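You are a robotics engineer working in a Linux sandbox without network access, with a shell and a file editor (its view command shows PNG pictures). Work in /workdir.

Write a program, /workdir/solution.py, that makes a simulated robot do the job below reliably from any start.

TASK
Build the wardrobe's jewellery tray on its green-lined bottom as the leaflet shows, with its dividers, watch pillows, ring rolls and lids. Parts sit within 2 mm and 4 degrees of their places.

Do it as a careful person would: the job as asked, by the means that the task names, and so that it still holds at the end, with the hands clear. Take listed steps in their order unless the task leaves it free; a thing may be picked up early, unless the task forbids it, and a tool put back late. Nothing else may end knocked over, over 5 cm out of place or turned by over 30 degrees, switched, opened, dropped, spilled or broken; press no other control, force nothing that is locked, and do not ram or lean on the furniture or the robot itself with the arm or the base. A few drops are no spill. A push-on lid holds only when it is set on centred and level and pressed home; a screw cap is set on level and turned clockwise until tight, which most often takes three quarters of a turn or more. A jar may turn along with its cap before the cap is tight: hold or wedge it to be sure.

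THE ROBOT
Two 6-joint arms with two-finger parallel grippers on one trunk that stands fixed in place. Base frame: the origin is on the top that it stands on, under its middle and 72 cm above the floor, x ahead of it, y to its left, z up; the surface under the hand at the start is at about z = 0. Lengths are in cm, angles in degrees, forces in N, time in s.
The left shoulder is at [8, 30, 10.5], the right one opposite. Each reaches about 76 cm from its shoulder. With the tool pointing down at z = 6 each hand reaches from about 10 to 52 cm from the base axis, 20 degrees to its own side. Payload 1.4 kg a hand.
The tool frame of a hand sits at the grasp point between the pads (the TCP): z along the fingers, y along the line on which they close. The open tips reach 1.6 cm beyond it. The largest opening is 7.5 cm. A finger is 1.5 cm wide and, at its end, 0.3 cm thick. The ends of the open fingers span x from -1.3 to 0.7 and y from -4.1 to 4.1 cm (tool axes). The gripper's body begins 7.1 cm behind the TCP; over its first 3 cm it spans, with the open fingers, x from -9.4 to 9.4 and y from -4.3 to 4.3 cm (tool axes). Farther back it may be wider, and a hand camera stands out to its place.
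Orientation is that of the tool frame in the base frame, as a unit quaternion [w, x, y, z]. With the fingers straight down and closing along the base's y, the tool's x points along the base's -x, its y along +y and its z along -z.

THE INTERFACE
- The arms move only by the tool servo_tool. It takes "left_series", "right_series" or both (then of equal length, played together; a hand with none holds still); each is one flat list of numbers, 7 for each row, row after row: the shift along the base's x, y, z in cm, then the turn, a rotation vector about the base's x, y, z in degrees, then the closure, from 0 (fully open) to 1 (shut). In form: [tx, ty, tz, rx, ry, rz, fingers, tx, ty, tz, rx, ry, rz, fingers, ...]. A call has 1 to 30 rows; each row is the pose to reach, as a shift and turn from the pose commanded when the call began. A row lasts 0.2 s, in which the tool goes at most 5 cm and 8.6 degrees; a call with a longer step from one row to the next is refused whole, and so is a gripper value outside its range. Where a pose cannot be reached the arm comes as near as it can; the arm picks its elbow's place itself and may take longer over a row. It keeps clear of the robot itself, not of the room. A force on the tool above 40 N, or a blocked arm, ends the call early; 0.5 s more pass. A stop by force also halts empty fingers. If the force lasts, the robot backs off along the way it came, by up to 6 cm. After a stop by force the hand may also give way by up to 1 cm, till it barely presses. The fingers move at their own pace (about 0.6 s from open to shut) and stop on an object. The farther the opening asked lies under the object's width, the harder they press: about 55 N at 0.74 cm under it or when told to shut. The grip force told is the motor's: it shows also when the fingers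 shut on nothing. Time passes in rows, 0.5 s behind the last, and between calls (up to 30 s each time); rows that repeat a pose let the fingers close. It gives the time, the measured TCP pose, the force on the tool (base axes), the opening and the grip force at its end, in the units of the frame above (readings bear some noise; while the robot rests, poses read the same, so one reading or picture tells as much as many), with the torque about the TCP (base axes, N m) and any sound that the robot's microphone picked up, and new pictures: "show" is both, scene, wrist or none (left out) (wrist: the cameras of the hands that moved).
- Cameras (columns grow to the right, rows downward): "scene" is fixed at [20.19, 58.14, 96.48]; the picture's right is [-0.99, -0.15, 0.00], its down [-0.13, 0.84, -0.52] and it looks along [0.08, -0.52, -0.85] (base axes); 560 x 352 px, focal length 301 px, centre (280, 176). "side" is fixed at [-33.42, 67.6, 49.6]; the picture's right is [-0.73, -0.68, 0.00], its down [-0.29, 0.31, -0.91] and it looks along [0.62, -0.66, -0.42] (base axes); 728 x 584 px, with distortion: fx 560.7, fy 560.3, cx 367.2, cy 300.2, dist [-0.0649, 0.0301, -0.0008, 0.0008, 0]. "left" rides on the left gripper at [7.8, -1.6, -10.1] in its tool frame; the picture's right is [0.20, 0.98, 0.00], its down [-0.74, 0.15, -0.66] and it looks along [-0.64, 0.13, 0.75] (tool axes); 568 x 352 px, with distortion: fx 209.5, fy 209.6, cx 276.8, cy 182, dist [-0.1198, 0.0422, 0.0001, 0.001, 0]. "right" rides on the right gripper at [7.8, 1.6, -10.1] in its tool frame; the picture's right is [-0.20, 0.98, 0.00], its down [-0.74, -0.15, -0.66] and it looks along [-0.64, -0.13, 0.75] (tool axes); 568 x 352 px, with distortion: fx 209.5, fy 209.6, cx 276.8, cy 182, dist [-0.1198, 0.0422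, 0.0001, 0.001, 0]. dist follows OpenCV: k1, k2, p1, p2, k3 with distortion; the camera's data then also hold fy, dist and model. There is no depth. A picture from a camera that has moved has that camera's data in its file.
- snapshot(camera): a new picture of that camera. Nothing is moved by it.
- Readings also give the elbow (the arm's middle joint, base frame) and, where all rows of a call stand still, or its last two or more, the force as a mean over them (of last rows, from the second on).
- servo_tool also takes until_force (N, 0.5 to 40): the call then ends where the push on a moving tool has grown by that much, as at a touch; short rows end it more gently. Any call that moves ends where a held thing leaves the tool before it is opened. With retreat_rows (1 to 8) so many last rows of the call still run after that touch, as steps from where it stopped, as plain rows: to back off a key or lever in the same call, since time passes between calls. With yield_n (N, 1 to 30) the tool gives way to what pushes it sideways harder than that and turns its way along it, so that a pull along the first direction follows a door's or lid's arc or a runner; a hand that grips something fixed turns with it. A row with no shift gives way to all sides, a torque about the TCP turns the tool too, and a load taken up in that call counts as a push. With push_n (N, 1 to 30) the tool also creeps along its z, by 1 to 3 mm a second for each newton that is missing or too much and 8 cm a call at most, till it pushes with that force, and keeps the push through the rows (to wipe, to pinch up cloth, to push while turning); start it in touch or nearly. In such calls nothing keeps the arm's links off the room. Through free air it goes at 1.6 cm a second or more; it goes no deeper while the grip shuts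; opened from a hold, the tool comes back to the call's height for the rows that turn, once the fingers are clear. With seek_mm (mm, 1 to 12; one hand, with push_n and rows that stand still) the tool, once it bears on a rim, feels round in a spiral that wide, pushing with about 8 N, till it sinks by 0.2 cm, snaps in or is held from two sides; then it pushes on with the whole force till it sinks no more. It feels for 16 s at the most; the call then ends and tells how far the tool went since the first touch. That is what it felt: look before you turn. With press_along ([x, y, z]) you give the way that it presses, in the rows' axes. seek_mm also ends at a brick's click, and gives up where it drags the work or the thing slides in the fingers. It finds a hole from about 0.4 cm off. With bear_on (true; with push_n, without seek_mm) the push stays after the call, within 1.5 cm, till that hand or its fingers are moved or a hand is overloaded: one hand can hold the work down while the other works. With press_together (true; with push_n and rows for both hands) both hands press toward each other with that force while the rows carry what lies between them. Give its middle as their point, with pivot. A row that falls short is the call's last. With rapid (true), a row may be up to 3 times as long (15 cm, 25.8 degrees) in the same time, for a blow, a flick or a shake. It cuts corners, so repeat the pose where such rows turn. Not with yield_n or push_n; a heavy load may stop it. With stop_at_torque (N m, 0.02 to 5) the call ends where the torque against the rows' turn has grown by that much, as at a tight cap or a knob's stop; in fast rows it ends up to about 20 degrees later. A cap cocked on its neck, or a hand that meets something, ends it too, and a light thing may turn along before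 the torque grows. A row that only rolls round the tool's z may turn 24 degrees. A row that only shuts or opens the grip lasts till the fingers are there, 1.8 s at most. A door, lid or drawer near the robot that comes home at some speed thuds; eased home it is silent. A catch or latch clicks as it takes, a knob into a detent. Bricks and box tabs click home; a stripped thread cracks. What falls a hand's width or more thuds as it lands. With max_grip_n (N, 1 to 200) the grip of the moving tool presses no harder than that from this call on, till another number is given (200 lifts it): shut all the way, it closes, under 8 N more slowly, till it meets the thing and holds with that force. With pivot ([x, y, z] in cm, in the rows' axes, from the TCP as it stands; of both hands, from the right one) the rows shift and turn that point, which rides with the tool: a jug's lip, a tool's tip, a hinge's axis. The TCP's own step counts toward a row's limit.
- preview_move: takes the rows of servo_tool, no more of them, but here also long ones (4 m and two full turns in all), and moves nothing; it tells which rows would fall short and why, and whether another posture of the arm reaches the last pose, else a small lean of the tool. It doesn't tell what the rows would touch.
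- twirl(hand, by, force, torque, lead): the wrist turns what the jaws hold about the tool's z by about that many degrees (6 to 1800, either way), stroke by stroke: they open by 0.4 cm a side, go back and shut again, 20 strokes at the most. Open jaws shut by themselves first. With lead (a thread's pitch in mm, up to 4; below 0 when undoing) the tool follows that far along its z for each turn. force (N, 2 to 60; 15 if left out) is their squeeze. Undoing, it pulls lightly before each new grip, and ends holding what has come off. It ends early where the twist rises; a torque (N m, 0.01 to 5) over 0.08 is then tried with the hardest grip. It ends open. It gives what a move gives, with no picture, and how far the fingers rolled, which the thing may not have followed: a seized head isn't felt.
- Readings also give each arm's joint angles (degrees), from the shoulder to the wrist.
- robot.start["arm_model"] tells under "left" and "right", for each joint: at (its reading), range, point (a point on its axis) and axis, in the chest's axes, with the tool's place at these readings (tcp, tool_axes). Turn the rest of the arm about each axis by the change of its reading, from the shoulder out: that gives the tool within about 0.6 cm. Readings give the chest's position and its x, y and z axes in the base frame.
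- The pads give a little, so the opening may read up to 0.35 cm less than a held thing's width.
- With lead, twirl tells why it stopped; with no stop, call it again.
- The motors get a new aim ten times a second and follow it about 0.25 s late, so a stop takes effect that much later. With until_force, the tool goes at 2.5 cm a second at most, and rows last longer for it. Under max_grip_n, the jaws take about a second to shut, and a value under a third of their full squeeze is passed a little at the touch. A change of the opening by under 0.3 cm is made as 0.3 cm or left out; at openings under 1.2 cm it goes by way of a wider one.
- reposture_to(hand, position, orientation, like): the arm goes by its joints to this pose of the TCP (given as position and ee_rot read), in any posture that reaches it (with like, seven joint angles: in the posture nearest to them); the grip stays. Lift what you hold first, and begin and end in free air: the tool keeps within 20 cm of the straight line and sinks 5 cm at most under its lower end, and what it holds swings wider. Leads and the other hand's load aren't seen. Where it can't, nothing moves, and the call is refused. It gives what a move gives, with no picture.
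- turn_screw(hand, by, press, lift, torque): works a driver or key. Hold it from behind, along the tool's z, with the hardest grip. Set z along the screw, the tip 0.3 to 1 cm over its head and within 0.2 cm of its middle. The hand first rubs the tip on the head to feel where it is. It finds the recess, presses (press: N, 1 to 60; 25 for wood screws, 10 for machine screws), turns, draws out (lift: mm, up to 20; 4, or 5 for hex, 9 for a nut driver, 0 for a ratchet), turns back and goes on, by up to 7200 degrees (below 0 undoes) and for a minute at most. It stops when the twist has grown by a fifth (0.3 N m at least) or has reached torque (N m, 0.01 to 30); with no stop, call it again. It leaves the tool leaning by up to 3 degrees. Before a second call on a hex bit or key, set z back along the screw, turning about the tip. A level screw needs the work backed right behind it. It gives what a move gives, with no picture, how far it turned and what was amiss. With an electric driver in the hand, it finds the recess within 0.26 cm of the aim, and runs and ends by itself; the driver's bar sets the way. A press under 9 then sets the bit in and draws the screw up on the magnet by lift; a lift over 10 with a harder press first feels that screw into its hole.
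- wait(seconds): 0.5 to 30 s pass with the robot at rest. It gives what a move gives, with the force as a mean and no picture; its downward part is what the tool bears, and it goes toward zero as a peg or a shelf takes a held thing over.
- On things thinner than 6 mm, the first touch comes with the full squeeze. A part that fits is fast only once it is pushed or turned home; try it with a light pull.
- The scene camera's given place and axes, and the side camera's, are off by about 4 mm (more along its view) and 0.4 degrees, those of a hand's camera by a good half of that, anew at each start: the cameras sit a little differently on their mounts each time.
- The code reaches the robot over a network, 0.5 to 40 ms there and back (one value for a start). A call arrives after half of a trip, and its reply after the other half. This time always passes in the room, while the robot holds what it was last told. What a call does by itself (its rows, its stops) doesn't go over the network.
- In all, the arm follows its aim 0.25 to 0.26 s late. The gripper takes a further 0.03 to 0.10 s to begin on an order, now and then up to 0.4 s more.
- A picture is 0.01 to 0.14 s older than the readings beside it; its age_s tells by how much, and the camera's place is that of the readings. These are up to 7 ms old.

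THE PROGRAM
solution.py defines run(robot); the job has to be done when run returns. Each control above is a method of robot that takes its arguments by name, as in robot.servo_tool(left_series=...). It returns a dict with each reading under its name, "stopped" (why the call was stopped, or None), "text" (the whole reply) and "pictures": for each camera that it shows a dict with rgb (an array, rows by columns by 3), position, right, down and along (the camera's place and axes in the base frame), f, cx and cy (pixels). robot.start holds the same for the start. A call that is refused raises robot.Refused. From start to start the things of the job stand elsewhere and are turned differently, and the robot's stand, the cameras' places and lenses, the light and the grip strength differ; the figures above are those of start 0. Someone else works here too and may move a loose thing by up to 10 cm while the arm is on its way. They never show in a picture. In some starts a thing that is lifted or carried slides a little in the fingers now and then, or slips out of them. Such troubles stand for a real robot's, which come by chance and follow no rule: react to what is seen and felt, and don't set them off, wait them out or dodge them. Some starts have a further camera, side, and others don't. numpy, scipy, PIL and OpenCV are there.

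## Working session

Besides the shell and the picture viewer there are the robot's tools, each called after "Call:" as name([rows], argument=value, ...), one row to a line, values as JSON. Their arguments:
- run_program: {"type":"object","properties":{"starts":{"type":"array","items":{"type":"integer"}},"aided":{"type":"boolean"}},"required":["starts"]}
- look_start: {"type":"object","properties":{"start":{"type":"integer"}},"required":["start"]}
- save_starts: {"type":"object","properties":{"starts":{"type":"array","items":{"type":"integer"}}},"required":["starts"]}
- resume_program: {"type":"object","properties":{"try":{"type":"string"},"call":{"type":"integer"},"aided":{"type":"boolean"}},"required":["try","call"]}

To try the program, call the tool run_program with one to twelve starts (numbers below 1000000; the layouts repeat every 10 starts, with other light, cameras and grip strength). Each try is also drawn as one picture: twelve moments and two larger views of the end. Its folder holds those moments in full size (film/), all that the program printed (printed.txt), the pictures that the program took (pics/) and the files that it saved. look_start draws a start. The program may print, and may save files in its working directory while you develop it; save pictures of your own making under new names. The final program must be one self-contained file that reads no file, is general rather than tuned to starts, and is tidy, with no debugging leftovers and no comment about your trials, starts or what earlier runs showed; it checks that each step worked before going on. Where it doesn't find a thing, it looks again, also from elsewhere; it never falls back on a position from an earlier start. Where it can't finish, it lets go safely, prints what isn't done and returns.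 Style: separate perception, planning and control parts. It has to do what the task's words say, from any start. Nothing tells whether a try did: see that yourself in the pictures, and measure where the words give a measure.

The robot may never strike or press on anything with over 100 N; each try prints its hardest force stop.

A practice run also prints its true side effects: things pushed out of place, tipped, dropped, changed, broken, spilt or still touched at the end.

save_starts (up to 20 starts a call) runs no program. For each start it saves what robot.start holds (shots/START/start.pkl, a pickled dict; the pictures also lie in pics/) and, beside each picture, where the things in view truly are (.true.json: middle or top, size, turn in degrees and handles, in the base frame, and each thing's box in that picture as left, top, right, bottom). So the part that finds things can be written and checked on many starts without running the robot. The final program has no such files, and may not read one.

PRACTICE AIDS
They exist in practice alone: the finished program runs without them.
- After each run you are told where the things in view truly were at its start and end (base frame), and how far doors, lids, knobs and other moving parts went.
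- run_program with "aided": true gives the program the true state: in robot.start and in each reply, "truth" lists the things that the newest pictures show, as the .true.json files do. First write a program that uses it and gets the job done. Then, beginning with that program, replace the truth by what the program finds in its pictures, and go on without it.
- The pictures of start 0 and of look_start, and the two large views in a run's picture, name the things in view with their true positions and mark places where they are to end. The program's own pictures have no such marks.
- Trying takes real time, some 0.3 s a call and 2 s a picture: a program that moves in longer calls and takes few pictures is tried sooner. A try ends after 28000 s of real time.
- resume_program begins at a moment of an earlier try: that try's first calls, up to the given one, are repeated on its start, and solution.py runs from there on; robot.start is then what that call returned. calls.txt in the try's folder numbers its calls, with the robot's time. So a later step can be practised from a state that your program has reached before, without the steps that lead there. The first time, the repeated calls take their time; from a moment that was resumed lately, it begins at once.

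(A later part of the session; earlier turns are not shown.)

```bash
cd /workdir && cat src/60_arm.py src/55_route.py
```

```text
# ======================================================================================
# Control: one arm
# ======================================================================================

ROW_SHIFT, ROW_TURN = 4.3, 7.5      # the longest step from one row to the next
GRIP_FORCE = {ROLL: 12, PILLOW: 12}

# Shaking the joints by this much from row to row frees them from their friction.
SHAKE = np.array([.6, 1.4, -1.4, .9, .8, .8])


def row_lengths(poses, start):
    """How far poses are from a start, in longest rows."""
    turns = Rotation.from_matrix(poses[:, :3, :3] @ start[:3, :3].T).magnitude()
    return np.maximum(norm(poses[:, :3, 3] - start[:3, 3], axis=1) / ROW_SHIFT,
                      np.degrees(turns) / ROW_TURN)


def snapshot(robot, tracker, camera):
    return tracker.view(camera, robot.snapshot(camera=camera)['pictures'][camera])


class Arm:
    """Moves a tool to where it truly has to be, grips, and looks through its camera."""

    def __init__(self, robot, planner, side):
        self.robot, self.planner, self.side = robot, planner, side
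        self.tracker, self.hand = planner.tracker, planner.tracker.hands[side]
        self.commanded, self.opening = read_pose(robot.start, side), self.hand.opening
        self.grasp, self.taken_from, self.setbacks = None, None, 0

    @property
    def load(self):
        return self.tracker.held_by(self.side)

    def posture(self):
        """The posture last commanded."""
        return self.hand.chain.inverse(self.commanded)

    def aim(self):
        """The true pose that the last command stands for."""
        return self.hand.pose_at(self.posture())

    def series(self, poses, opening):
        """The rows that lead from the commanded pose through some poses."""
        closure = np.clip(1 - opening / FULL_OPENING, 0, 1)
        rows = [np.r_[difference(T, self.commanded), closure] for T in poses]
        return {self.side + '_series': np.ravel(rows).tolist()}

    def play(self, postures, touching=False, **options):
        """Runs through postures, a row for each or more where it takes that."""
        poses, last = [], self.commanded
        for T in self.hand.chain.forward(np.clip(postures, *(self.hand.chain.limits + (.2, -.2)).T)):
            count = int(row_lengths(T[None], last)[0] - 1e-3) + 1
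            poses += list(between(last, T, np.linspace(0, 1, count + 1)[1:]))
            last = T
        while poses:
            turns = [norm(difference(T, self.commanded)[3:]) for T in poses[:30]]
            count = (np.maximum.accumulate(turns) < 120).sum()
            reply = self.robot.servo_tool(**self.series(poses[:count], self.opening), show='none',
                                          **options)
            self.tracker.follow(reply, touching)
            self.commanded, poses = poses[count - 1], poses[count:]
            if reply['stopped'] or 'out of reach' in reply['text']:
                self.commanded = read_pose(reply, self.side)
                raise Trouble(f'the {self.side} arm was stopped: {reply["stopped"] or "out of reach"}')

    def would_pass(self, postures, opening):
        """Whether the robot says that it would let the arm go to and through some postures."""
        way = self.planner.path(self.side, postures[0])
        way = np.vstack([way[np.linspace(0, len(way) - 1, 20).astype(int)], postures[1:]])
        reply = self.robot.preview_move(**self.series(self.hand.chain.forward(way), opening))
        return 'fall short' not in reply['text']

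    def postures_for(self, poses):
        q, margin = self.planner.reach(self.side, np.asarray(poses))
        if margin.min() < -.8:
            raise Trouble(f'the {self.side} arm does not reach')
        return q

    def travel(self, goal):
        """Goes to a posture by a clear way."""
        way = self.planner.path(self.side, goal)
        poses, last, stops = self.hand.chain.forward(way), self.commanded, []
        while not stops or stops[-1] < len(way) - 1:
            first = stops[-1] + 1 if stops else 0
            pace = min(1, .3 + .25 * len(stops), .3 + .06 * (len(way) - first))
            within = np.cumsum(row_lengths(poses[first:], last) > pace) == 0
            stops.append(first + max(0, within.sum() - 1))
            last = poses[stops[-1]]
        self.play(way[stops])

    def travel_over(self, T, heights):
        """Goes by a clear way to above a pose, by the first of some heights that it reaches."""
        self.travel(self.postures_for(self.planner.highest(self.side, T, heights)))

    def is_parked(self):
        return np.abs(self.hand.joints - self.planner.rest(self.side)).max() < 5

    def park(self):
        if not self.is_parked():
            self.travel(self.planner.rest(self.side))

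    def lead(self, poses, touching=True):
        """Leads the tool through poses, a row for each, with the joints shaken loose."""
        q = self.postures_for(poses)
        swings = np.linspace(*(.7, .4) if touching else (1, .25), len(q)) * (-1) ** np.arange(len(q))
        self.play(np.vstack([q + np.outer(swings, SHAKE), q[-1]]), touching)

    def ease_to(self, T, pace=.8, rows_to_settle=1, touching=False):
        """Goes straight to a pose, by so many cm a row."""
        step = difference(T, self.aim())
        count = 1 + int(max(norm(step[:3]), norm(step[3:]) / 4) / pace)
        shares = np.r_[np.linspace(0, 1, count + 1)[1:], np.ones(rows_to_settle)]
        self.lead(between(self.aim(), T, shares), touching)

    def settle_at(self, T):
        """Comes to rest at a pose in free air; later commands make up for how far it fell short."""
        self.ease_to(T, rows_to_settle=8)
        self.commanded = self.hand.chain.forward(.4 * self.posture() + .6 * self.hand.joints)

    def relax(self):
        """Stops pressing on whatever the hand touches."""
        self.ease_to(self.hand.pose, rows_to_settle=3, touching=True)

    def lift(self, heights=(7, 6, 5, 3.5, 2.2)):
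        self.ease_to(self.planner.highest(self.side, self.aim(), heights))

    def withdraw(self, distance):
        """Draws the fingers back along themselves, as far as the arm allows."""
        self.ease_to(self.planner.first_reached(self.side, [
            self.aim() @ shift(z=-share * distance) for share in (1, .8, .6, .4, 0)]))

    def grip(self, opening, **options):
        self.opening = min(opening, FULL_OPENING)
        self.play([self.posture()] * 4, **options)

    def view(self):
        return snapshot(self.robot, self.tracker, self.side)

    def close_on(self, body, grasp):
        """Grips a part that is between the fingers."""
        soft = body.kind in GRIP_FORCE
        self.grip(0, max_grip_n=GRIP_FORCE.get(body.kind, 200))
        if abs(self.hand.opening - grasp.width + .15) > (.9 if soft else .35):
            raise Trouble(f'the fingers missed the {body.kind}')
        self.grasp, self.taken_from, self.setbacks = grasp, body.pose, 0

    def take_over(self, body):
        """Takes the gripped part as moving with the hand, and as lying square between the pads."""
        on_knob = body.kind == LID and self.grasp.use != PASS
        self.tracker.attach(body, self.hand, [.1, .5, .05, 5, .5, .5 if on_knob else 4])
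        between_pads = [(0, 0, 0), (0, 0, 4)] if on_knob else \
            apply(squared(self.grasp).pose, [(0, 0, 2), (-4, 0, -2), (4, 0, -2)])
        askew = np.median(np.abs(self.grasp.pose[:3, Y]))
        self.tracker.constrain(body, self.hand, between_pads, Y, 0,
                               .08 + 1.5 * askew if body.kind in CUSHIONS else .015)
        body.place = None

    def hold(self):
        """The grasp as it has turned out."""
        return self.grasp._replace(pose=inv(self.load.value))

    def is_empty(self):
        return self.hand.opening < self.grasp.width / 2

    def check_hold(self, slip=.07):
        """Looks how the part lies between the fingers now, where it may have slipped so far."""
        body = self.load
        if self.is_empty():
            raise Trouble(f'the {body.kind} has slipped out')
        support = self.tracker.refit(self.view(), body, (slip, .3, 1))
        if support[body].poor:
            raise Trouble(f'the {body.kind} has shifted in the fingers')
        return support

    def let_go(self, parent, spare):
        """Opens the fingers by so much; the part then stays with another frame, or with none."""
        self.tracker.attach(self.load, parent, [.1, .1, .2, 1, 1, 1])
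        self.grip(self.hand.opening + spare)

    def get_clear(self):
        """Gets out of whatever the hand was at, with its part if it still has it."""
        self.grip(self.opening)
        if self.load and self.is_empty():
            self.tracker.lose(self.load)
        if not self.load and self.opening == 0:
            self.grip(self.hand.opening + 1)
        if self.load:
            self.lift()
        elif not self.is_parked():
            self.withdraw(4)


# ======================================================================================
# Planning: how a part gets to its place
# ======================================================================================

# A way to hold a part: the tool's pose in the part's frame, the part's width there, the
# opening on the way in, how far back the tips clear the part, its use and how unwelcome it is.
Grasp = namedtuple('Grasp', 'pose width opening depth use cost')
FIT, STAND, PASS = 'fit', 'stand', 'pass'       # the most that can be done with a part so held

# What to do next with a held part: FIT it in a seat, STAND it at a pose on the table, or PASS
# it at a pose in the air to the other hand, which takes it with a grasp.
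Step = namedtuple('Step', 'action pose grasp', defaults=[None])

# Where a board is held to be fitted, and how unwelcome that is. The hand's camera should see the
# end that goes in first.
MAKESHIFT = 9       # a cost that is only accepted when there is no other way
FITTING_OFFSETS = {LONG_WALL: ((6.4, 0), (8.5, .8), (4.5, 2 * MAKESHIFT), (2.5, 2 * MAKESHIFT + 1)),
                   SHORT_WALL: ((1.6, 0), (4, .8)), LONG_DIVIDER: ((6.2, 0), (8.5, .8)),
                   SHORT_DIVIDER: ((1.3, 0), (0, .8), (5.6, 1.6))}
RELEASE = {ROLL: 2.2, PILLOW: 1.9}      # how far above its place a cushion is let go
EASY_REACH = 28     # the distance from its base at which an arm has most ways to take a part


def face_grasps(kind, face, width, bite, use, offsets, yaws=(0, 180), leans=(0,)):
    """Grasps whose tips reach so far past a face, which is a pose with its z outward. The
    offsets along the face come with their costs."""
    grasps, hand = [], LINK_BALLS[LINK_BALLS[:, 0] == 6]
    opening = min(width + (2 if kind in CUSHIONS else 2.4), FULL_OPENING)
    tilts = (0, -10, 10, -20, 20, -30, 30, -40) + (40, -50) * (use != FIT)
    for yaw, (offset, cost), lean, tilt in itertools.product(yaws, offsets, leans, tilts):
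        T = face @ turn(Z, yaw) @ shift(offset, 0, -bite) @ turn(X, lean) \
            @ shift(z=FINGERTIP * (bite > 1)) @ turn(Y, tilt) @ shift(z=FINGERTIP * (bite <= 1)) \
            @ turn(X, 180)
        if (SHAPES[kind].distance(apply(T, hand[:, 1:4])) > hand[:, 4] + .4).all():
            grasps.append(Grasp(T, width, opening, bite + .9, use,
                                cost + abs(tilt) / 12 + abs(lean) / 3 + .3 * (yaw % 90 > 0)))
    return grasps


@cache
def top_grasps(kind, use):
    """Grasps from above, to fit a part or to stand it elsewhere."""
    length, width, height = SHAPES[kind].size
    top, leans = shift(z=height), (0,) if use == FIT else (0, -8, 8, -16, 16, -25, 25)
    if kind == LID:
        return face_grasps(kind, top, 1.2, 1.4, use, [(0, 0)], range(0, 360, 30), leans)
    if kind in CUSHIONS:
        offsets = [(0, 0)] + [(-2, 3), (2, 3)] * (use != FIT)
        return face_grasps(kind, top, width, 1.7 if kind == ROLL else 1.95, use, offsets, leans=leans)
    offsets = FITTING_OFFSETS[kind] if use == FIT else \
        [(x, abs(x) / 6) for x in (0, 1.5, -1.5, 6.2, -6.2, 10.5, -10.5) if abs(x) < length / 2 - 2]
    return face_grasps(kind, top, width, 2.05, use, offsets, leans=leans)


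@cache
def tumbled_grasps(kind):
    """Grasps on a part that lies on its side or on its top."""
    length, width, height = SHAPES[kind].size
    offsets = [(x, abs(abs(x) - 4.5) / 6) for x in (0, 2, -2, 4.5, -4.5, 8, -8) if abs(x) < length / 2 - 1]
    grasps = face_grasps(kind, turn(X, 180), width, .95 if kind == LID else 2, PASS, offsets)
    for angle in (90, -90) * (kind != LID):
        side = shift(z=height / 2) @ turn(X, angle) @ shift(z=width / 2)
        grasps += face_grasps(kind, side, height, min(width - .12, 1.9), PASS, offsets)
    return grasps


def squared(grasp):
    """A grasp as it is once the pads have turned a thin part square to themselves."""
    if grasp.width > 2:
        return grasp
    closing = grasp.pose[:3, Y]
    axis = np.eye(3)[np.abs(closing).argmax()] * np.sign(closing[np.abs(closing).argmax()])
    return grasp._replace(pose=nudge(grasp.pose, np.r_[0, 0, 0, np.degrees(np.cross(closing, axis))]))


def visits(T, grasp):
    """The tool's poses in taking a part from poses T: on it, drawn back, and lifting it."""
    tool = T @ grasp.pose
    return np.stack([tool, tool @ shift(z=-grasp.depth), shift(z=2.2) @ tool], -3)


class Route:
    """Plans how parts of one kind get to some places in the tray."""

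    def __init__(self, planner, bare_table, kind, places, least=LIMIT_MARGIN + .5):
        self.planner, self.tracker, self.bare_table = planner, planner.tracker, bare_table
        self.kind, self.shape, self.least = kind, SHAPES[kind], least
        self.seats = seats(kind, places)

    def fittings(self, side, grasps):
        """Yields (grasp, seat) for the grasps with which an arm can fill a place, each costed for
        that too, the best first."""
        heights, done = (RELEASE.get(self.kind, 0), ENTRY[self.kind], ENTRY[self.kind] + 1.3), set()
        parts = np.array([[self.tracker.tray.pose @ shift(z=h) @ seat for h in heights]
                          for seat in self.seats])
        dips = turn(Y, (0, 0, -5 * (self.kind in BOARDS)))
        tools = np.concatenate([parts @ grasp.pose @ dips for grasp in grasps])
        costs = np.repeat([grasp.cost for grasp in grasps], len(parts))
        for cost, i, q in self.planner.ranked(side, tools, costs, self.least):
            grasp, seat = divmod(i, len(parts))
            if grasp not in done and (self.planner.gaps(side, q, grasps[grasp].width + .8)
                                      > (.8, -.4 if self.kind in CUSHIONS else .1, 0, 1)).all():
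                done.add(grasp)
                yield grasps[grasp]._replace(cost=cost), self.seats[seat]

    def is_open(self):
        """Whether an arm reaches one of the places."""
        return any(next(self.fittings(side, top_grasps(self.kind, FIT)), None) for side in SIDES)

    @cached_property
    def fitting(self):
        """For each arm the grasps that are worth using to fit a part."""
        found = {side: [grasp for grasp, _ in self.fittings(side, top_grasps(self.kind, FIT))]
                 for side in SIDES}
        best = min((grasp.cost for side in SIDES for grasp in found[side]), default=0)
        return {side: [g for g in found[side] if g.cost < best + MAKESHIFT] for side in SIDES}

    def picks(self, side, body, T, grasps, room=.3, elbow_room=1):
        """Yields the grasps, with their costs, by which an arm can take a part from pose T."""
        grasps = [grasp for grasp in grasps if (T @ grasp.pose)[Z, Z] < -.5]
        tools = np.array([visits(T, grasp) for grasp in grasps])
        for cost, i, q in self.planner.ranked(side, tools, np.array([grasp.cost for grasp in grasps])):
            gaps = self.planner.gaps(side, q, grasps[i].opening, skip=(body,)).min(0)
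            if (gaps > (.8, room, -.6, elbow_room)).all():
                yield grasps[i]._replace(cost=cost + 2 * max(0, 1 - gaps[3]))

    def any_grasps(self, _, body):
        grasps = top_grasps(self.kind, STAND) + tumbled_grasps(self.kind)
        in_slot = self.kind in BOARDS and body.pose[Z, 3] > .5
        return [g for g in grasps if not in_slot or abs(g.pose[Z, Y]) < .1 or g.use == PASS]

    def options(self, bodies, grasps_of, whim, count, *rooms):
        """Some (side, part, grasp) to take a part by, the best first. A whim varies the order."""
        found = [(grasp.cost + whim * self.planner.rng.random(), side, body, grasp)
                 for body in bodies for side in SIDES for grasp in itertools.islice(
                     self.picks(side, body, body.pose, grasps_of(side, body), *rooms), count)]
        return [option[1:] for option in sorted(found, key=lambda option: option[0])]

    def choices(self, bodies, whim):
        """Yields the (side, part, grasp) from which there is a way to a place."""
        for demands in ((5, .3, 1), (8, -.1, 1), (20, -.1, -3)):
            yield from self.options(bodies, lambda side, _: self.fitting[side], whim, *demands)
            for side, body, grasp in self.options(bodies, self.any_grasps, whim, *demands):
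                if self.next_step(side, body, squared(grasp)):
                    yield side, body, grasp

    def makeshifts(self, bodies, whim):
        """Yields the (side, part, grasp) by which a part can at least be laid elsewhere."""
        for rooms in ((.3, 1), (-.1, -3)):
            yield from self.options(bodies, self.any_grasps, whim, 5, *rooms)

    def next_step(self, side, body, grasp, passes=2):
        """What brings a part that is held with a grasp nearer to its place, or None."""
        if grasp.use == FIT:
            for _, seat in self.fittings(side, [grasp]):
                return Step(FIT, seat)
        if grasp.use != PASS and (spot := self.spot(side, body, grasp)) is not None:
            return Step(STAND, spot)
        taker = other_side(side)
        for grasps in (self.fitting[taker], top_grasps(self.kind, STAND)) if passes else ():
            for offer, taken in itertools.islice(self.hand_overs(side, body, grasp, grasps), 3):
                if self.next_step(taker, body, taken, passes - 1):
                    return Step(PASS, offer, taken)
        return None

    def free_spots(self, body, rest=np.eye(4)):
        """A resting pose slid and turned to where the table is bare and nothing else is near, and
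        how unwelcome each spot is."""
        x, y, yaw = np.random.default_rng(0).uniform((4, -60, -180), (58, 60, 180), (6000, 3)).T
        spots = turn(Z, yaw) @ rest
        spots[:, :2, 3] += np.c_[x, y]
        outline = apply_each(spots, self.shape.skin[apply(rest, self.shape.skin)[:, Z] < .01])
        on_table = cell_values(self.bare_table, outline).all(1)
        room = self.planner.distance(outline[on_table] + (0, 0, .4), (body,)).min(1)
        spots, room = spots[on_table][room > 1.5], room[room > 1.5]
        return spots, 6 / np.minimum(room, 6) + np.maximum(0, 15 - spots[:, X, 3]) / 4

    def reached_spots(self, side, body, grasp, spots, costs):
        """Yields the spots where an arm can set a held part down, the best first."""
        for _, i, q in self.planner.ranked(side, visits(spots, grasp), costs)[:40]:
            gaps = self.planner.gaps(side, q, grasp.opening, skip=(body,))
            if (gaps > (1.2, .8, -.6, 1.5)).all():
                yield spots[i]

    def spot(self, side, body, grasp):
        """Where an arm can stand a part so that it can be taken again to be fitted, or None."""
        spots, costs = self.free_spots(body)
        taking = np.full(len(spots), np.inf)
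        for taker in SIDES:
            for other in self.fitting[taker][:24]:
                margin = self.planner.reach(taker, shift(z=3) @ spots @ other.pose)[1]
                cost = np.where(margin > 6, other.cost + 12 / margin.clip(1), np.inf)
                taking = np.minimum(taking, cost)
        usable = np.isfinite(taking)
        for spot in self.reached_spots(side, body, grasp, spots[usable], (costs + taking)[usable]):
            if any(next(self.picks(taker, body, spot, self.fitting[taker], .8), None)
                   for taker in SIDES):
                return spot
        return None

    def any_spot(self, side, body, grasp, former):
        """Where an arm can set a part down well within its reach, or None. A part that is not
        held from above is laid as in its former pose."""
        ways = [rest @ way for rest in rests(self.kind) for way in ways_round(self.shape)]
        rest = max(ways, key=lambda T: T[Z, :3] @ former[Z, :3]) if grasp.use == PASS else ways[0]
        spots, costs = self.free_spots(body, rest)
        away = norm((spots[:, :3, 3] - self.tracker.hands[side].chain.base)[:, :2], axis=1)
        costs += np.abs(away - EASY_REACH) / 5 + self.planner.rng.random(len(spots))
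        return next(self.reached_spots(side, body, grasp, spots, costs), None)

    def hand_overs(self, side, body, grasp, grasps):
        """Yields (pose, grasp) for where an arm can offer a part, and how the other can take it."""
        taker, planner = other_side(side), self.planner
        grasps = [g for g in grasps if abs(g.pose[Z, Y]) < .1 and (
            self.kind == LID or abs(g.pose[X, 3] - grasp.pose[X, 3]) > min(5.5, self.shape.size[X] / 4))]
        offers = np.array([flat(x, y, z, yaw) @ turn(X, roll) @ turn(Y, pitch)
                           for x, y, z, yaw, roll, pitch in np.random.default_rng(0).uniform(
                               (18, -14, 11, -180, -100, -20), (40, 14, 24, 180, 100, 20), (3000, 6))])

        def both_ends(T):
            return np.stack([T, T @ shift(z=-5)], -3)

        given = planner.ranked(side, both_ends(offers @ grasp.pose), 0, 8)[:150] if grasps else []
        options = [(cost + more, i, q, k, q2) for cost, i, q in given for more, k, q2 in planner.ranked(
            taker, both_ends(offers[i] @ np.array([g.pose for g in grasps])),
            np.array([g.cost for g in grasps]), 8)[:8]]
        done = set()
        for _, i, q, k, q2 in sorted(options, key=lambda option: option[0])[:400]:
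            giver = np.vstack([np.c_[planner.balls(side, posture, grasp.opening)] for posture in q])
            arm = apply(inv(offers[i]), self.tracker.hands[taker].balls_at(q2[0]))
            if k not in done and (self.shape.distance(arm) - BALL_RADII).min() > .4 \
                    and planner.gaps(taker, q2, grasps[k].opening, None, (body,), giver).min() > 1.5 \
                    and planner.gaps(side, q, grasp.opening, apply(inv(grasp.pose), self.shape.skin),
                                     (body,)).min() > 3:
                done.add(k)
                yield offers[i], grasps[k]


# How to pull the tray by a step: an arm takes a fitted wall with a grasp, once some loose parts
# are out of the way.
Pull = namedtuple('Pull', 'side wall grasp step in_way')


def plan_pull(planner, table, jobs, movable):
    """The shortest pull that brings the places of some (kind, place) well within reach and has
    only movable parts in its way, or None."""
    tracker, tray = planner.tracker, planner.tracker.tray
    home, parts = tray.value, [body for body in tracker.bodies if tray in (body, body.parent)]
    for step in sorted(grid(np.arange(-16, 9, 1.5), np.arange(-15, 16, 1.5), (0,)), key=norm)[1:]:
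        swept = apply(home, tray.shape.skin) + np.linspace(.2, 1, 5)[:, None, None] * step
        if planner.distance(swept, parts + movable).min() < .8 \
                or not cell_values(table, swept).all():
            continue
        tray.value = pose(step) @ home
        blocked = next((i for i, (kind, place) in enumerate(jobs)
                        if not Route(planner, None, kind, [place], 9).is_open()), None)
        tray.value = home
        if blocked is not None:
            jobs = [jobs[blocked]] + jobs[:blocked] + jobs[blocked + 1:]
            continue
        in_way = [b for b in movable if b.shape.distance(apply(inv(b.pose), swept)).min() < .8]
        options = []
        for wall, side in itertools.product(parts, SIDES):
            grasps = top_grasps(wall.kind, STAND) if wall.kind in (LONG_WALL, SHORT_WALL) else []
            grasps = [g._replace(cost=g.cost + norm(np.cross((wall.pose @ g.pose - home)[:3, 3], step)[Z])
                                 / norm(step)) for g in grasps if abs(g.pose[Z, Y]) < .1
                      and planner.reach(side, pose(1.2 * step) @ wall.pose @ g.pose)[1] > 5]
            picks = Route(planner, None, wall.kind, []).picks(side, wall, wall.pose, grasps)
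            options += [Pull(side, wall, grasp, step, in_way) for grasp in itertools.islice(picks, 1)]
        if options:
            return min(options, key=lambda pull: pull.grasp.cost)
    return None
```

```bash
cd /workdir && cat dev/run_full.py; cat dev/lg.sh; ls runs/033_start116 runs/033_start116/cp | head -60; dev/lg.sh 033_start116 1 140 '' 220 | head -120
```

```text
VERBOSE=True; MOST_TROUBLES=6; MOST_STEPS=70
def run(robot):
    DEV.robot=robot=Spy(robot)
    try:
        if RESUME: b=restore(RESUME); b.troubles=0
        else: b=Builder(robot)
        b.build(); b.clear_away()
        undone=[k for k,_ in b.jobs()]; print('undone',undone,'troubles',b.troubles); note('UNDONE',*undone)
    except Exception: note('CRASH',traceback.format_exc()[-1200:]); print('CRASH')
    note('END %.0fs'%(time.time()-DEV.t0))
#!/bin/bash
# lg.sh run from to : log lines between two call numbers, without lead lines
awk -F'[][|]' -v a=$2 -v b=$3 '$2>=a && $2<=b' /workdir/runs/$1*/log.txt | grep -vE "${4:-lead|CHECKPOINT}" | sed 's/^\[\([0-9]*\)|\([0-9]*\)|[0-9]*\] */\1|\2 /; s/ tilt / t/; s/ view left / L /; s/ view right / R /' | cut -c1-${5:-200}
runs/033_start116:
calls.txt
cp
film
film.png
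log.txt
pics
printed.txt
solution.py
truths.pkl
v

runs/033_start116/cp:
0038.pkl
0066.pkl
0080.pkl
0091.pkl
0111.pkl
0120.pkl
0134.pkl
0153.pkl
0164.pkl
0175.pkl
0212.pkl
0225.pkl
0262.pkl
0275.pkl
0283.pkl
0294.pkl
0331.pkl
0344.pkl
0381.pkl
0394.pkl
0402.pkl
0413.pkl
0450.pkl
0463.pkl
0500.pkl
0513.pkl
0521.pkl
0530.pkl
search0021_13.pkl
search0052_5.pkl
search0080_5.pkl
search0225_5.pkl
search0275_5.pkl
search0344_5.pkl
search0394_5.pkl
search0463_5.pkl
search0513_5.pkl
21|13 sift 13
21|13 FOUND lwa(13,56,3.2) lwa(4,64,0.6)~ swa(18,0,3.1) swa(20,-4,3.1) ldi(17,54,2.8) ldi(21,52,2.8) sdi(23,-13,2.7) sdi(21,-8,2.7) rro(41,-23,1.5) rro(8,15,1.6) wpi(50,43,1.8) wpi(52,56,1.9) lli(45,3,1.4) lli(36,-8,1.3)
21|13 TAKE ring roll left 7.79 14.93 1.57 stand t18 at 0.00 -0.43 2.99
25|14 L rro  62/0.99,13/0.98 moved 0.17 0.3 T(-0.0 -0.6 -0.0 t0) |
27|15 L rro  68/0.99,12/0.98 moved 0.03 0.1 T(-0.1 -0.6 -0.0 t0) |
29|16 L rro  51/0.99,11/0.97 moved 0.01 0.1 T(-0.1 -0.6 -0.0 t0) |
30|16 gripped 2.78
32|17 L rro H 40/0.99,9/0.99 moved 0.05 2.3 T(-0.1 -0.6 -0.1 t2) |
38|17 RECOVER
52|22 sift 5
52|22 sift 5
52|22 FOUND lwa(13,56,3.2) lwa(4,64,0.7)~ swa(18,0,3.1) swa(20,-4,3.1) ldi(17,54,2.8) ldi(21,52,2.8) sdi(23,-13,2.7) sdi(21,-8,2.7) rro(41,-23,1.5) rro(32,61,1.4) wpi(50,43,1.9) wpi(52,56,2.0) lli(45,3,1.4) lli(36,-8,1.3
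52|22 CRAFTED ring roll 32.33 60.93 1.41 1.00
52|22 TAKE watch pillow left 49.96 42.95 1.93 stand t9 at 0.00 0.00 3.40
54|23 L wpi  72/0.96,27/0.96 moved 0.14 0.1 T(-0.1 -0.6 -0.0 t0) |
56|24 L wpi  79/0.93,27/0.91 moved 0.04 0.2 T(-0.1 -0.6 -0.1 t0) |
58|25 L wpi  80/0.92,25/0.95 moved 0.00 0.1 T(-0.1 -0.6 -0.1 t0) |
59|25 gripped 4.96
61|26 L wpi H 53/0.97,25/0.96 moved 0.05 0.4 T(-0.0 -0.6 -0.1 t0) |
66|26 RECOVER
80|31 sift 5
80|31 sift 5
80|31 FOUND lwa(13,56,3.2) lwa(4,64,0.6)~ swa(18,0,3.1) swa(20,-4,3.1) ldi(17,54,2.8) ldi(21,52,2.8) sdi(23,-13,2.7) sdi(21,-8,2.7) rro(41,-23,1.5) rro(32,61,1.4) wpi(44,43,2.0) wpi(52,56,2.0) lli(45,3,1.4) lli(36,-8,1.3
80|31 CRAFTED watch pillow 43.65 43.16 1.98 1.00
82|31 PREVIEW True
82|31 TAKE long wall left 12.98 55.72 3.23 fit t0 at -6.40 0.00 4.00
84|32 L lwa  121/0.83,16/0.82 moved 0.03 0.1 T(0.0 -0.5 -0.0 t0) |
86|33 L lwa  141/0.64,24/0.77 133/0.63,21/0.73 moved 0.01 0.1 T(0.0 -0.5 -0.0 t0) |
88|34 L lwa  135/0.62,24/0.78 134/0.63,24/0.79 moved 0.01 0.1 T(0.0 -0.5 -0.0 t0) |
89|34 gripped 1.15
91|35 L lwa H 71/0.87,21/0.87 moved 0.03 0.1 T(0.1 -0.6 -0.0 t1) |
94|36 L lwa H 48/0.81,14/0.89 moved 0.02 0.0 T(-0.2 -0.5 -0.0 t1) |
96|37 L lwa H 45/0.84,12/0.85 moved 0.00 0.0 T(-0.1 -0.6 -0.0 t2) |
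98|38 L lwa H 43/0.83,12/0.88 moved 0.00 0.0 T(-0.1 -0.5 -0.1 t3) |
100|39 L lwa H 43/0.91,11/0.88 moved 0.01 0.0 T(-0.2 -0.5 -0.0 t3) |
100|39 start_near_end 0 0.67 -0.11 ok
103|40 L lwa H 44/0.88,12/0.88 moved 0.01 0.1 T(-0.2 -0.6 -0.1 t0) |
103|40 start_far_end 0 0.89 0.81 ok
105|41 L lwa H 44/0.86,12/0.78 moved 0.01 0.0 T(-0.2 -0.6 -0.0 t0) |
105|41 push_home 0 0.89 0.87 ok
105|41 RELEASE long wall -0.03 -0.05 0.02 -0.26 0.08 0.07
111|42 L lwa  131/0.96,14/0.93 moved 0.02 0.1 T(-0.2 -0.6 -0.0 t0) |
111|42 PLACED lwa 0.00 ok;
111|42 TAKE long wall left 3.95 64.21 0.65 pass t0 at 4.50 1.07 2.25
113|43 L lwa  151/0.95,45/0.89 moved 0.06 0.1 T(0.1 -0.5 -0.1 t90) |
115|44 L lwa  180/0.98,75/0.98 moved 0.03 0.1 T(0.1 -0.5 -0.1 t90) |
117|45 L lwa  185/0.95,46/0.86 moved 0.01 0.1 T(0.0 -0.5 -0.1 t90) |
118|45 gripped 4.45
120|46 L lwa H 131/0.97,42/0.92 moved 0.00 0.1 T(0.2 -0.5 -0.1 t90) |
120|46 PASS 31.83 -6.96 13.73 stand
124|47 L lwa H 38/0.87,8/0.64 moved 0.02 0.0 T(-0.2 -0.6 0.0 t167) |
126|48 R lwa H 83/0.77,4/1.00 moved 0.02 0.1 T(-0.2 -0.6 0.0 t167) |
128|49 R lwa H 88/0.80,4/0.99 moved 0.02 0.0 T(-0.3 -0.6 0.0 t167) |
130|50 R lwa H 88/0.78,4/0.99 moved 0.02 0.1 T(-0.3 -0.6 0.0 t167) | sho0.5
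131|50 gripped 1.15
134|51 R lwa H 63/0.92,4/0.98 moved 0.04 0.1 T(-0.3 -0.6 0.1 t167) |
135|51 PASS 38.82 -13.11 16.40 stand
138|52 R lwa H 54/0.72,4/0.98 moved 0.01 0.0 T(-0.3 -0.5 0.1 t157) |
```

```bash
cd /workdir && cat src/30_pictures.py; cat dev/hooks.py 2>/dev/null | head -200; ls dev
```

```text
# ======================================================================================
# Perception: pictures
# ======================================================================================

# Colours as shares of the bare table's: brightness L, warmth R - B and tint R + B - 2 G. Each
# row: material; mean and spread of L; for warmth and for tint, value at L = 0, slope and spread.
COLOURS = (
    (TABLE, .9, .25, .03, -.02, .05, 0, 0, .016),
    (WALNUT, .41, .2, .222, .05, .055, -.012, .127, .022),
    (WALNUT, .09, .05, .02, 1.6, .035, -.01, -.1, .022),        # in the shade
    (GREEN, .5, .13, -.036, 0, .035, -.09, -.25, .04),
    (GREEN, .13, .13, .05, -.05, .045, -.11, -.15, .035),       # in the shade
    (PINE, .7, .3, .28, .183, .06, -.071, .015, .025),
    (PINE, 1.15, .13, -.04, .42, .06, -.045, 0, .025),          # in the light
    (RED, .39, .16, .255, .353, .07, .325, .434, .08),
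    (RED, .12, .06, .06, 1.7, .05, .12, 1.3, .06),              # in the shade
    (CREAM, .96, .3, .105, .157, .032, -.032, -.005, .016),
    (BRASS, .6, .35, .377, .359, .08, -.053, -.204, .04),
    (UNKNOWN, .18, .13, .035, 0, .035, 0, .02, .018),           # mostly the gripper's black
)

# What each material may be taken for, as pine is for cream where the light falls on it.
LOOKS = np.eye(UNKNOWN + 1, dtype=np.float32)
LOOKS[[BRASS, CREAM], PINE] = LOOKS[PINE, BRASS] = 1


def material_odds(light, warmth, tint):
    odds = np.zeros(light.shape + (UNKNOWN + 1,), np.float32)
    for material, l0, ls, w0, w1, ws, t0, t1, ts in COLOURS:
        misfit = ((light - l0) / ls) ** 2 + ((warmth - w0 - w1 * light) / ws) ** 2 \
            + ((tint - t0 - t1 * light) / ts) ** 2
        odds[..., material] += np.exp(-.5 * misfit) / (ls * ws * ts)
    return (odds / (odds.sum(2, keepdims=True) + 5)).astype(np.float16)


def sample(image, uv):
    """The image's channels at pixel positions of shape (rows, columns, 2)."""
    parts = [cv2.remap(np.ascontiguousarray(image[..., i:i + 4], np.float32), uv.astype(np.float32),
                       None, cv2.INTER_LINEAR, borderMode=cv2.BORDER_REPLICATE)
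             for i in range(0, image.shape[2], 4)]
    return np.dstack(parts)


def camera_pose(picture):
    u, _, v = np.linalg.svd(np.array([picture['right'], picture['down'], picture['along']]).T)
    return pose(picture['position'], u @ v)


class View:
    """A picture with its lens, its pose and, for each pixel, the odds of each material."""

    def __init__(self, picture, whites):
        self.rgb = picture['rgb']
        self.size = np.array(self.rgb.shape[1::-1])
        self.pose = camera_pose(picture)
        self.focal = np.array([picture['f'], picture.get('fy', picture['f'])], float)
        self.centre = np.array([picture['cx'], picture['cy']]) - .5
        self.distortion = np.array(picture.get('dist', np.zeros(5)), float)
        smooth = cv2.GaussianBlur(self.rgb.astype(np.float32), (0, 0), .6)
        red, green, blue = cv2.split(smooth / self.table_colour(smooth, whites))
        light, warmth = (red + green + blue) / 3, red - blue
        self.light, self.warmth = light.astype(np.float16), warmth.astype(np.float16)
        self.materials = material_odds(light, warmth, red + blue - 2 * green)

    def table_colour(self, image, whites):
        """The bare table's colour: the bluest common grey where the table should be. Its hue
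        is pooled with that in the camera's earlier pictures, to which it is added."""
        uv, depth = self.project(grid(np.arange(3, 55, 1.), np.arange(-55, 55, 1.), (0,)))
        u, v = uv[self.inside(uv) & (depth > 1)].astype(int).T
        seen = image[v, u]
        hue = seen / (seen.mean(1, keepdims=True) + 1)
        grey = (seen.mean(1) > 100) & (np.abs(hue - 1) < .11).all(1)
        if grey.sum() > 60:
            warmth = hue[grey, 0] - hue[grey, 2]
            whites.append(np.median(seen[grey][warmth < np.percentile(warmth, 20) + .04], 0))
        known = np.array(whites or [(180, 180, 180)], np.float32)
        return np.median(known / known.mean(1, keepdims=True), 0) * known[-1].mean()

    def project(self, points):
        local = (points - self.pose[:3, 3]) @ self.pose[:3, :3]
        x, y = np.moveaxis(np.clip(local[..., :2] / np.maximum(local[..., 2:], 1e-3), -3, 3), -1, 0)
        k1, k2, p1, p2, k3 = self.distortion
        r = x * x + y * y
        gain = 1 + r * (k1 + r * (k2 + r * k3))
        bent = np.stack([x * gain + 2 * p1 * x * y + p2 * (r + 2 * x * x),
                         y * gain + 2 * p2 * x * y + p1 * (r + 2 * y * y)], -1)
        return bent * self.focal + self.centre, local[..., 2]

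    def rays(self, uv):
        """The rays through pixels, each as long as one unit of depth."""
        lens = np.array([[self.focal[0], 0, self.centre[0]], [0, self.focal[1], self.centre[1]],
                         [0, 0, 1]])
        xy = cv2.undistortPointsIter(np.ascontiguousarray(uv, float).reshape(-1, 1, 2), lens,
                                     self.distortion, None, None, (3, 20, 1e-7)).reshape(-1, 2)
        return np.c_[xy, np.ones(len(xy))] @ self.pose[:3, :3].T

    def slopes(self, edges):
        """How far edge points move across their edges, in pixels, for a cm along each base axis."""
        return np.stack([((self.project(edges.point + d)[0] - edges.uv) * edges.across).sum(1)
                         for d in 1e-3 * np.eye(3)], 1) / 1e-3

    def inside(self, uv, border=1):
        return ((uv > border) & (uv < self.size - 1 - border)).all(-1)

    def pixels(self, stride):
        """The middles of the squares of a grid over the picture."""
        v, u = np.mgrid[:self.size[1]:stride, :self.size[0]:stride]
        return np.dstack([u, v]) + (stride - 1) / 2

    def hide(self, scene, stride=6):
        """Marks the pixels that the things of a scene cover, and some around them."""
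        uv = self.pixels(stride)
        covered = cast(self.pose[:3, 3], self.rays(uv), scene)[2].reshape(uv.shape[:2]) >= 0
        self.clear = ~ndimage.binary_dilation(covered).repeat(stride, 0).repeat(stride, 1)

    def shows(self, points):
        """Whether points are in the picture and not hidden."""
        uv, depth = self.project(points)
        u, v = np.moveaxis(np.clip(uv, 0, self.size - 1).astype(int), -1, 0)
        return self.inside(uv) & (depth > 2) & self.clear[v, u]


# What a camera may see: placed shapes, and balls (x, y, z, radius) that only hide things.
Scene = namedtuple('Scene', 'things balls')


def alone(shape, T):
    return Scene([(shape, T)], np.zeros((0, 4)))


def cast(origin, rays, scene):
    """What rays meet first: depth, index of the thing, material and normal."""
    count = len(rays)
    depth, normal = np.full(count, 1e4), np.zeros((count, 3))
    thing, material = np.full(count, -1), np.full(count, -1)
    for index, (shape, T) in enumerate(scene.things):
        start, local = apply(inv(T), origin), rays @ T[:3, :3] + 1e-9
        a, b = (shape.low - start) / local, (shape.high - start) / local
        enter, leave = np.minimum(a, b).max(1), np.maximum(a, b).min(1)
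        near = np.flatnonzero((enter < leave) & (leave > 0) & (enter < depth))
        for solid in shape.solids if len(near) else ():
            slope = local[near] @ solid.planes[:, :3].T + 1e-12
            reach = -(solid.planes[:, :3] @ start + solid.planes[:, 3]) / slope
            entries = np.where(slope < 0, reach, -1e9)
            enter, leave = entries.max(1), np.where(slope > 0, reach, 1e9).min(1)
            met = (enter < leave) & (enter > 0) & (enter < depth[near])
            hit = near[met]
            depth[hit], thing[hit], material[hit] = enter[met], index, solid.material
            normal[hit] = 0 if solid.smooth else \
                solid.planes[entries[met].argmax(1), :3] @ T[:3, :3].T
    centres, lengths = scene.balls[:, :3] - origin, (rays ** 2).sum(1)[:, None]
    closest = rays @ centres.T / lengths
    within = (centres ** 2).sum(1) - closest ** 2 * lengths < scene.balls[:, 3] ** 2
    hidden = (within & (closest > 0) & (closest < depth[:, None])).any(1)
    depth[hidden], thing[hidden], material[hidden] = 0, -1, UNKNOWN
    return depth, thing, material, normal


def outline(view, shape, T):
    """Rows of point, step and smoothness along a thing's edges and curved outlines."""
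    rows = [np.c_[shape.edges, np.zeros(len(shape.edges))]]
    for solid in shape.solids:
        seen = apply(inv(view.pose) @ T, solid.cloud) if solid.smooth else None
        if seen is not None and seen[:, Z].min() > 1:
            order = cv2.convexHull((seen[:, :2] / seen[:, 2:]).astype(np.float32),
                                   returnPoints=False)[:, 0]
            for a, b in zip(solid.cloud[order], solid.cloud[np.roll(order, -1)]):
                count = max(1, int(norm(b - a) / .3))
                step = (b - a) / count
                rows.append(np.c_[a + np.outer(np.arange(count) + .5, step),
                                  np.tile([*step, 1], (count, 1))])
    return np.vstack(rows)


def expected_edges(view, scene, count):
    """The edge points of the scene's first things that should show in a view."""
    rows = [np.zeros((0, 10))]
    for index, (shape, T) in enumerate(scene.things[:count]):
        edge = outline(view, shape, T)
        points = apply(T, edge[:, :3])
        uv, depth = view.project(points)
        step = 10 * (view.project(points + .1 * edge[:, 3:6] @ T[:3, :3].T)[0] - uv)
        length = norm(step, axis=1) + 1e-9
        thinned = np.diff(np.floor(np.cumsum(np.minimum(length / 3, 1))), prepend=0) > 0
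        keep = (depth > 2) & view.inside(uv, 4) & (length > .2) & thinned
        rows.append(np.c_[np.full(len(uv), index), points, uv, step[:, ::-1] * (-1, 1)
                          / length[:, None], depth, edge[:, 6]][keep])
    rows = np.vstack(rows)
    if not len(rows):
        return None
    owner, uv, across, depth = rows[:, 0].astype(int), rows[:, 4:6], rows[:, 6:8], rows[:, 8]
    probes = uv[:, None] + np.array([-2.2, -.3, .3, 2.2])[:, None] * across[:, None]
    met, thing, material, normal = [a.reshape(len(rows), 4, *a.shape[1:]) for a in
                                    cast(view.pose[:3, 3], view.rays(probes), scene)]
    slack = np.where(rows[:, 9] > 0, 1.2, .15 + .012 * depth)
    own = ((thing == owner[:, None]) & (np.abs(met - depth[:, None]) < slack[:, None]))[:, 1:3]
    alike = (np.diff(material) == 0) & (np.abs(np.diff(normal, axis=1)).sum(2) < .3)
    shows = own.any(1) & (met[:, 1:3].min(1) > depth - slack) & ~alike[:, 1] \
        & (material != UNKNOWN).all(1)
    lit = (normal[:, ::3, Z] > .7) & (thing[:, ::3] == owner[:, None])
    same = material[:, 0] == material[:, 3]
    worth = np.where(alike[:, 0] & alike[:, 2], 1, .15) * np.where(same & ~lit.any(1), .15, 1) \
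        * np.where(rows[:, 3] < .45, .15, 1)
    edges = dict(owner=owner, point=rows[:, 1:4], uv=uv, across=across, depth=depth, worth=worth,
                 material=material[:, ::3], brighter=same * np.diff(lit.astype(int))[:, 0])
    return SimpleNamespace(**{k: v[shows] for k, v in edges.items()}) if shows.any() else None


def edge_scores(view, edges, reach):
    """Looks across each expected edge in steps of half a pixel. Gives for each step how well
    the picture shows this edge there (0 to 1), and the exact offset at which it does."""
    half = int(2 * reach) + 4
    offsets = np.arange(-half, half + 1) / 2
    line = edges.uv[:, None] + offsets[:, None] * edges.across[:, None]
    along = (edges.across[:, ::-1] * (1, -1))[:, None]
    profile = sum(sample(view.rgb, line + d * along) for d in (-1, 0, 1)) / 3
    slope = norm(profile[:, 3:-1] - profile[:, 1:-3] + .7 * (profile[:, 4:] - profile[:, :-4]),
                 axis=2) / 2.4
    a, b, c = slope[:, 1:-3], slope[:, 2:-2], slope[:, 3:-1]
    odds, rows = sample(view.materials, line) @ LOOKS, np.arange(len(line))
    before, after = (np.where(this[:, None] >= 0, odds[rows, :, this], 1 - odds[rows, :, other])
                     for this, other in (edges.material.T, edges.material.T[::-1]))
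    light = profile.sum(2) + 1
    contrast = (light[:, 8:] - light[:, :-8]) / (light[:, 8:] + light[:, :-8])
    score = ((b >= a) & (b > c) & (b > 3.5)) * b / (b + 12) \
        * (.08 + before[:, :-8]) * (.08 + after[:, 8:]) \
        * np.where(contrast * edges.brighter[:, None] < 0, .15, 1)
    peak = np.clip(.25 * (a - c) / np.minimum(a - 2 * b + c, -1e-6), -.5, .5)
    exact = offsets[4:-4] + peak + .39 * contrast       # blur moves edges to their dark side
    return np.minimum(1, score / .3), exact

# ---- development hooks
import pickle, time, os, sys, traceback
np.set_printoptions(linewidth=200,precision=2,suppress=True)
DEV=SimpleNamespace(calls=0,t=0,log=open('log.txt','w',buffering=1),views=0,t0=time.time(),truth=None,rec=[],last=None,builder=None,truths=[],tag='')
def note(*a):
    print('[%d|%d|%.0f]'%(DEV.calls,DEV.views,DEV.t),*[(' '.join('%.2f'%v for v in x.ravel()) if isinstance(x,np.ndarray) else '%.2f'%x if isinstance(x,float) else x) for x in a],file=DEV.log)
class Spy:
    def __init__(s,r): s.r=r; s.start=r.start; s.Refused=r.Refused
    def __getattr__(s,n):
        f=getattr(s.r,n)
        def g(**k):
            DEV.calls+=1; rep=f(**k); DEV.t=rep.get('t',DEV.t)
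            if 't' in rep and 'left_position' in rep: DEV.last=rep
            if rep.get('truth'): DEV.truth=rep['truth']; DEV.truths.append((DEV.calls,DEV.tag,k.get('camera'),rep['truth']))
            if rep.get('stopped') or any(w in rep['text'] for w in ('out of reach','thud','sound','heard')): note('REPLY',rep.get('stopped'),'|',*[l[:160] for l in rep['text'].split('\n') if any(w in l for w in ('out of reach','thud','sound','heard'))])
            return rep
        return g
def wrap(cls,name,before=None,after=None):
    f=getattr(cls,name)
    def g(s,*a,**k):
        if before: before(s,*a,**k)
        r=f(s,*a,**k)
        if after: after(s,r,*a,**k)
        return r
    setattr(cls,name,g)
def truth_error(b):
    c=[(norm(np.array(t['centre'])-b.middle),t) for t in DEV.truth or [] if NAMES.get(t['name'])==b.kind]
    if not c: return '-'
    d,t=min(c,key=lambda x:x[0]); return 'T(%.1f %.1f %.1f tilt %s)'%(*(np.array(t['centre'])-b.middle),t['tilt'])
def viewed(tr,view,camera,picture):
    DEV.views+=1; view.number=DEV.views; view.raw=camera,picture,view.stance
wrap(Tracker,'view',after=viewed)
def save_view(view):
    os.makedirs('v',exist_ok=True); im=np.ascontiguousarray(draw(view,1.5)[...,::-1])
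    cv2.putText(im,'%d c%d %s'%(view.number,DEV.calls,view.camera),(30,20),0,.6,(0,255,255),2); cv2.imwrite('v/%03d.jpg'%view.number,im,[1,80])
def observed(tr,sup,view):
    DEV.rec.append(sup); save_view(view)
wrap(Tracker,'observe',after=observed)
def refitting(tr,view,body,amounts): DEV.rec=[]; DEV.was=body.value
def refitted(tr,sup,view,body,amounts):
    d=difference(body.value,DEV.was)
    note('  view',view.camera,short(body.kind),'H' if body.is_held else '',*['%d/%.2f,%d/%.2f'%s[body] for s in DEV.rec],'moved %.2f %.1f'%(norm(d[:3]),norm(d[3:])),truth_error(body),'|',*['%s%.1f'%(short(b.kind),s.share) for b,s in sup.items() if s.expected>12 and b is not body and s.share<.6])
wrap(Tracker,'refit',refitting,refitted)
class P(pickle.Pickler):
    def persistent_id(s,o):
        if isinstance(o,Spy): return 'robot'
        if isinstance(o,Shape): return next((k for k,v in SHAPES.items() if v is o),None)
        if isinstance(o,type) and globals().get(o.__name__) is o and o.__module__==Tracker.__module__: return 'class:'+o.__name__
class U(pickle.Unpickler):
    def persistent_load(s,k): return DEV.robot if k=='robot' else globals()[k[6:]] if k.startswith('class:') else SHAPES[k]
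def dump(name,thing):
    os.makedirs('cp',exist_ok=True)
    with open('cp/%s.pkl'%name,'wb') as f: P(f).dump(thing)
def checkpoint(b):
    dump('%04d'%DEV.calls,(b,DEV.calls,DEV.views)); note('CHECKPOINT %.0fs'%(time.time()-DEV.t0))
def restore(path):
    b,DEV.calls,DEV.views=U(open(path,'rb')).load(); b.scout.surveyed=True; return b
def show_truth(b):
    tray=b.tracker.tray
    for t in DEV.truth or []:
        c=np.array(t['centre']); k=NAMES.get(t['name'])
        if k in KIT and norm(c-tray.middle)<16: note('   true',k,apply(inv(tray.pose),c),'yaw %.1f'%((t['yaw']-heading(tray.pose)+45)%90-45),'tilt',t['tilt'])
def stock(tr): return ['%s%s(%.0f,%.0f,%.1f)%s'%('' if b.known else 'LOST:',short(b.kind),*b.middle,'' if is_upright(b.pose) else '~') for b in tr.stock if b.place is None]
wrap(Builder,'step',checkpoint)
wrap(Builder,'recover',lambda s:(checkpoint(s),note('RECOVER')),lambda s,r:note('FOUND',*stock(s.tracker)))
wrap(Scout,'survey',after=lambda s,r:(s.first_views.clear(),note('FOUND',*stock(s.tracker))))
wrap(Builder,'clear_away',after=lambda s,r:(s.scout.fixed_views(),placed(s,r,None,None)))
wrap(Builder,'take',lambda s,side,body,g:note('TAKE',body.kind,side,body.middle,g.use,'tilt %d'%np.degrees(np.arccos(-(body.pose@g.pose)[2,2])),'at',g.pose[:3,3]))
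wrap(Builder,'stand',lambda s,arm,spot:note('STAND',spot[:3,3],heading(spot)))
wrap(Builder,'hand_over',lambda s,arm,offer,g:note('PASS',offer[:3,3],g.use))
wrap(Builder,'put_aside',lambda s,arm:note('ASIDE',arm.load.kind))
wrap(Builder,'pull_tray',lambda s,*a:note('PULL',s.tracker.tray.middle),lambda s,r,*a:note('PULLED',s.tracker.tray.middle,heading(s.tracker.tray.pose)))
wrap(Arm,'close_on',after=lambda s,r,b,g:note('  gripped',s.hand.opening))
for _n in ('start_near_end','start_far_end','push_home'): wrap(BoardFitting,_n,after=lambda s,r,k,_n=_n:note(' ',_n,k,s.depths(),'ok' if r else 'AGAIN'))
wrap(BlockFitting,'lower',after=lambda s,r,k:note('  lower',k,s.height(),'ok' if r else 'AGAIN'))
wrap(Fitting,'finish',lambda s,*a:note('  RELEASE',s.body.kind,difference(inv(s.tracker.tray.pose)@s.body.pose,s.seat)))
def placed(s,r,arm,seat):
    note('PLACED',*['%s %.2f %s;'%(short(b.kind),norm(difference(b.value,b.place if b.place is not None else seat)[:3]),seat_error(b)) for b in s.tracker.bodies if b.parent is s.tracker.tray][-14:])
def seat_error(b):
    """true error of the part nearest to b, in the true tray frame"""
    tr=[t for t in DEV.truth or [] if NAMES.get(t['name'])==BOTTOM]; c=[(norm(np.array(t['centre'])-b.middle),i,t) for i,t in enumerate(DEV.truth or []) if NAMES.get(t['name'])==b.kind]
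    if not tr or not c: return '?'
    t=min(c)[2]; T=flat(*tr[0]['centre'][:2],tr[0]['centre'][2]-.9,tr[0]['yaw']); p=apply(inv(T),t['centre'])
    e=min((p-apply(P,b.shape.middle) for P in PLACES[b.kind]),key=norm)
    return 'ok' if norm(e)<.22 and t['tilt']<3 else 'E(%.1f %.1f %.1f tilt %s)'%(*e,t['tilt'])
wrap(Builder,'inspect',after=lambda s,r,arm,body:placed(s,r,arm,body.value))
wrap(Builder,'press',lambda s,b:note('PRESS',b.kind),lambda s,r,b:placed(s,r,None,b.value) if b.kind in CUSHIONS else 0)
wrap(Arm,'ease_to',after=lambda s,r,T,*a,**k:note('  press',(inv(s.tracker.tray.pose)@s.hand.pose)[2,3]-FINGERTIP) if s.opening==0 and not s.load and k.get('touching') else 0)
wrap(Trouble,'__init__',lambda s,*a:note('TROUBLE',*a))
def guarded(cls,name):
    f=getattr(cls,name)
    def g(s,*a):
        try: return f(s,*a)
        except Trouble: raise
        except Exception: note('CRASH',traceback.format_exc()[-1200:]); raise
    setattr(cls,name,g)
guarded(Scout,'survey'); guarded(Builder,'step'); guarded(Builder,'recover')
wrap(Finder,'sift',lambda s,views,least:dump('search%04d_%d'%(DEV.calls,len(views)),(s,[v.raw for v in views],DEV.truth)) if not os.path.exists('cp/search%04d_%d.pkl'%(DEV.calls,len(views))) else 0,lambda s,r,views,least:note('  sift',len(views),*['%s%s%.2f/%d'%('' if b.known else 'LOST:',short(b.kind),b.support.share,b.support.expected) for b in s.tracker.stock if hasattr(b,'support') and (not b.known or b.support.share<.7 and b.support.expected>5)]))
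def led(s,r,poses,touching=True):
    if VERBOSE: note('    lead',len(poses),'T' if touching else '','dq',s.hand.joints-s.posture(),'q',*s.hand.joints.round().astype(int),'F',*np.round(DEV.last[s.side+'_wrist_force']).astype(int),'w',s.hand.opening)
wrap(Arm,'lead',after=led)
wrap(BoardFitting,'note_far_end_on_rim',lambda s:note('  RIM',s.depths()))
wrap(Arm,'would_pass',after=lambda s,r,*a:note('  PREVIEW',r))

def tagged(t): DEV.tag=t
wrap(Fitting,'arrive',lambda s,T:tagged('fit '+s.body.kind))
wrap(Fitting,'finish',after=lambda s,r,*a:tagged('released '+s.body.kind))
wrap(Builder,'press',lambda s,b:tagged('before press '+b.kind),lambda s,r,b:(tagged('pressed '+b.kind),s.arms['right' if s.arms['left'].is_parked() else 'left'].view()))
wrap(Builder,'take',lambda s,side,body,g:tagged('take '+body.kind))
wrap(Builder,'clear_away',lambda s:tagged('end'),lambda s,r:pickle.dump(DEV.truths,open('truths.pkl','wb')))
aid.py
att.py
core0.py
cp.py
ed.py
err.py
err2.py
geom.py
hooks.py
lg.sh
lib.py
mon.sh
moves.py
run_aided.py
run_craft.py
run_few.py
run_full.py
run_jam.py
run_prev.py
run_prev2.py
run_rim.py
run_survey.py
st1.py
sum.sh
t1.py
t10.py
t11.py
t12.py
t13.py
t14.py
t15.py
t16.py
t17.py
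t18.py
t19.py
t2.py
t20.py
t21.py
t22.py
t23.py
t24.py
t25.py
t26.py
t27.py
t28.py
t29.py
t3.py
t30.py
t31.py
t32.py
t4.py
t40.py
t41.py
t42.py
t43.py
t44.py
t5.py
t50.py
t51.py
t52.py
t53.py
t54.py
t55.py
t56.py
t57.py
t6.py
t60.py
t61.py
t62.py
t63.py
t64.py
t65.py
t7.py
t8.py
t9.py
v.py
```

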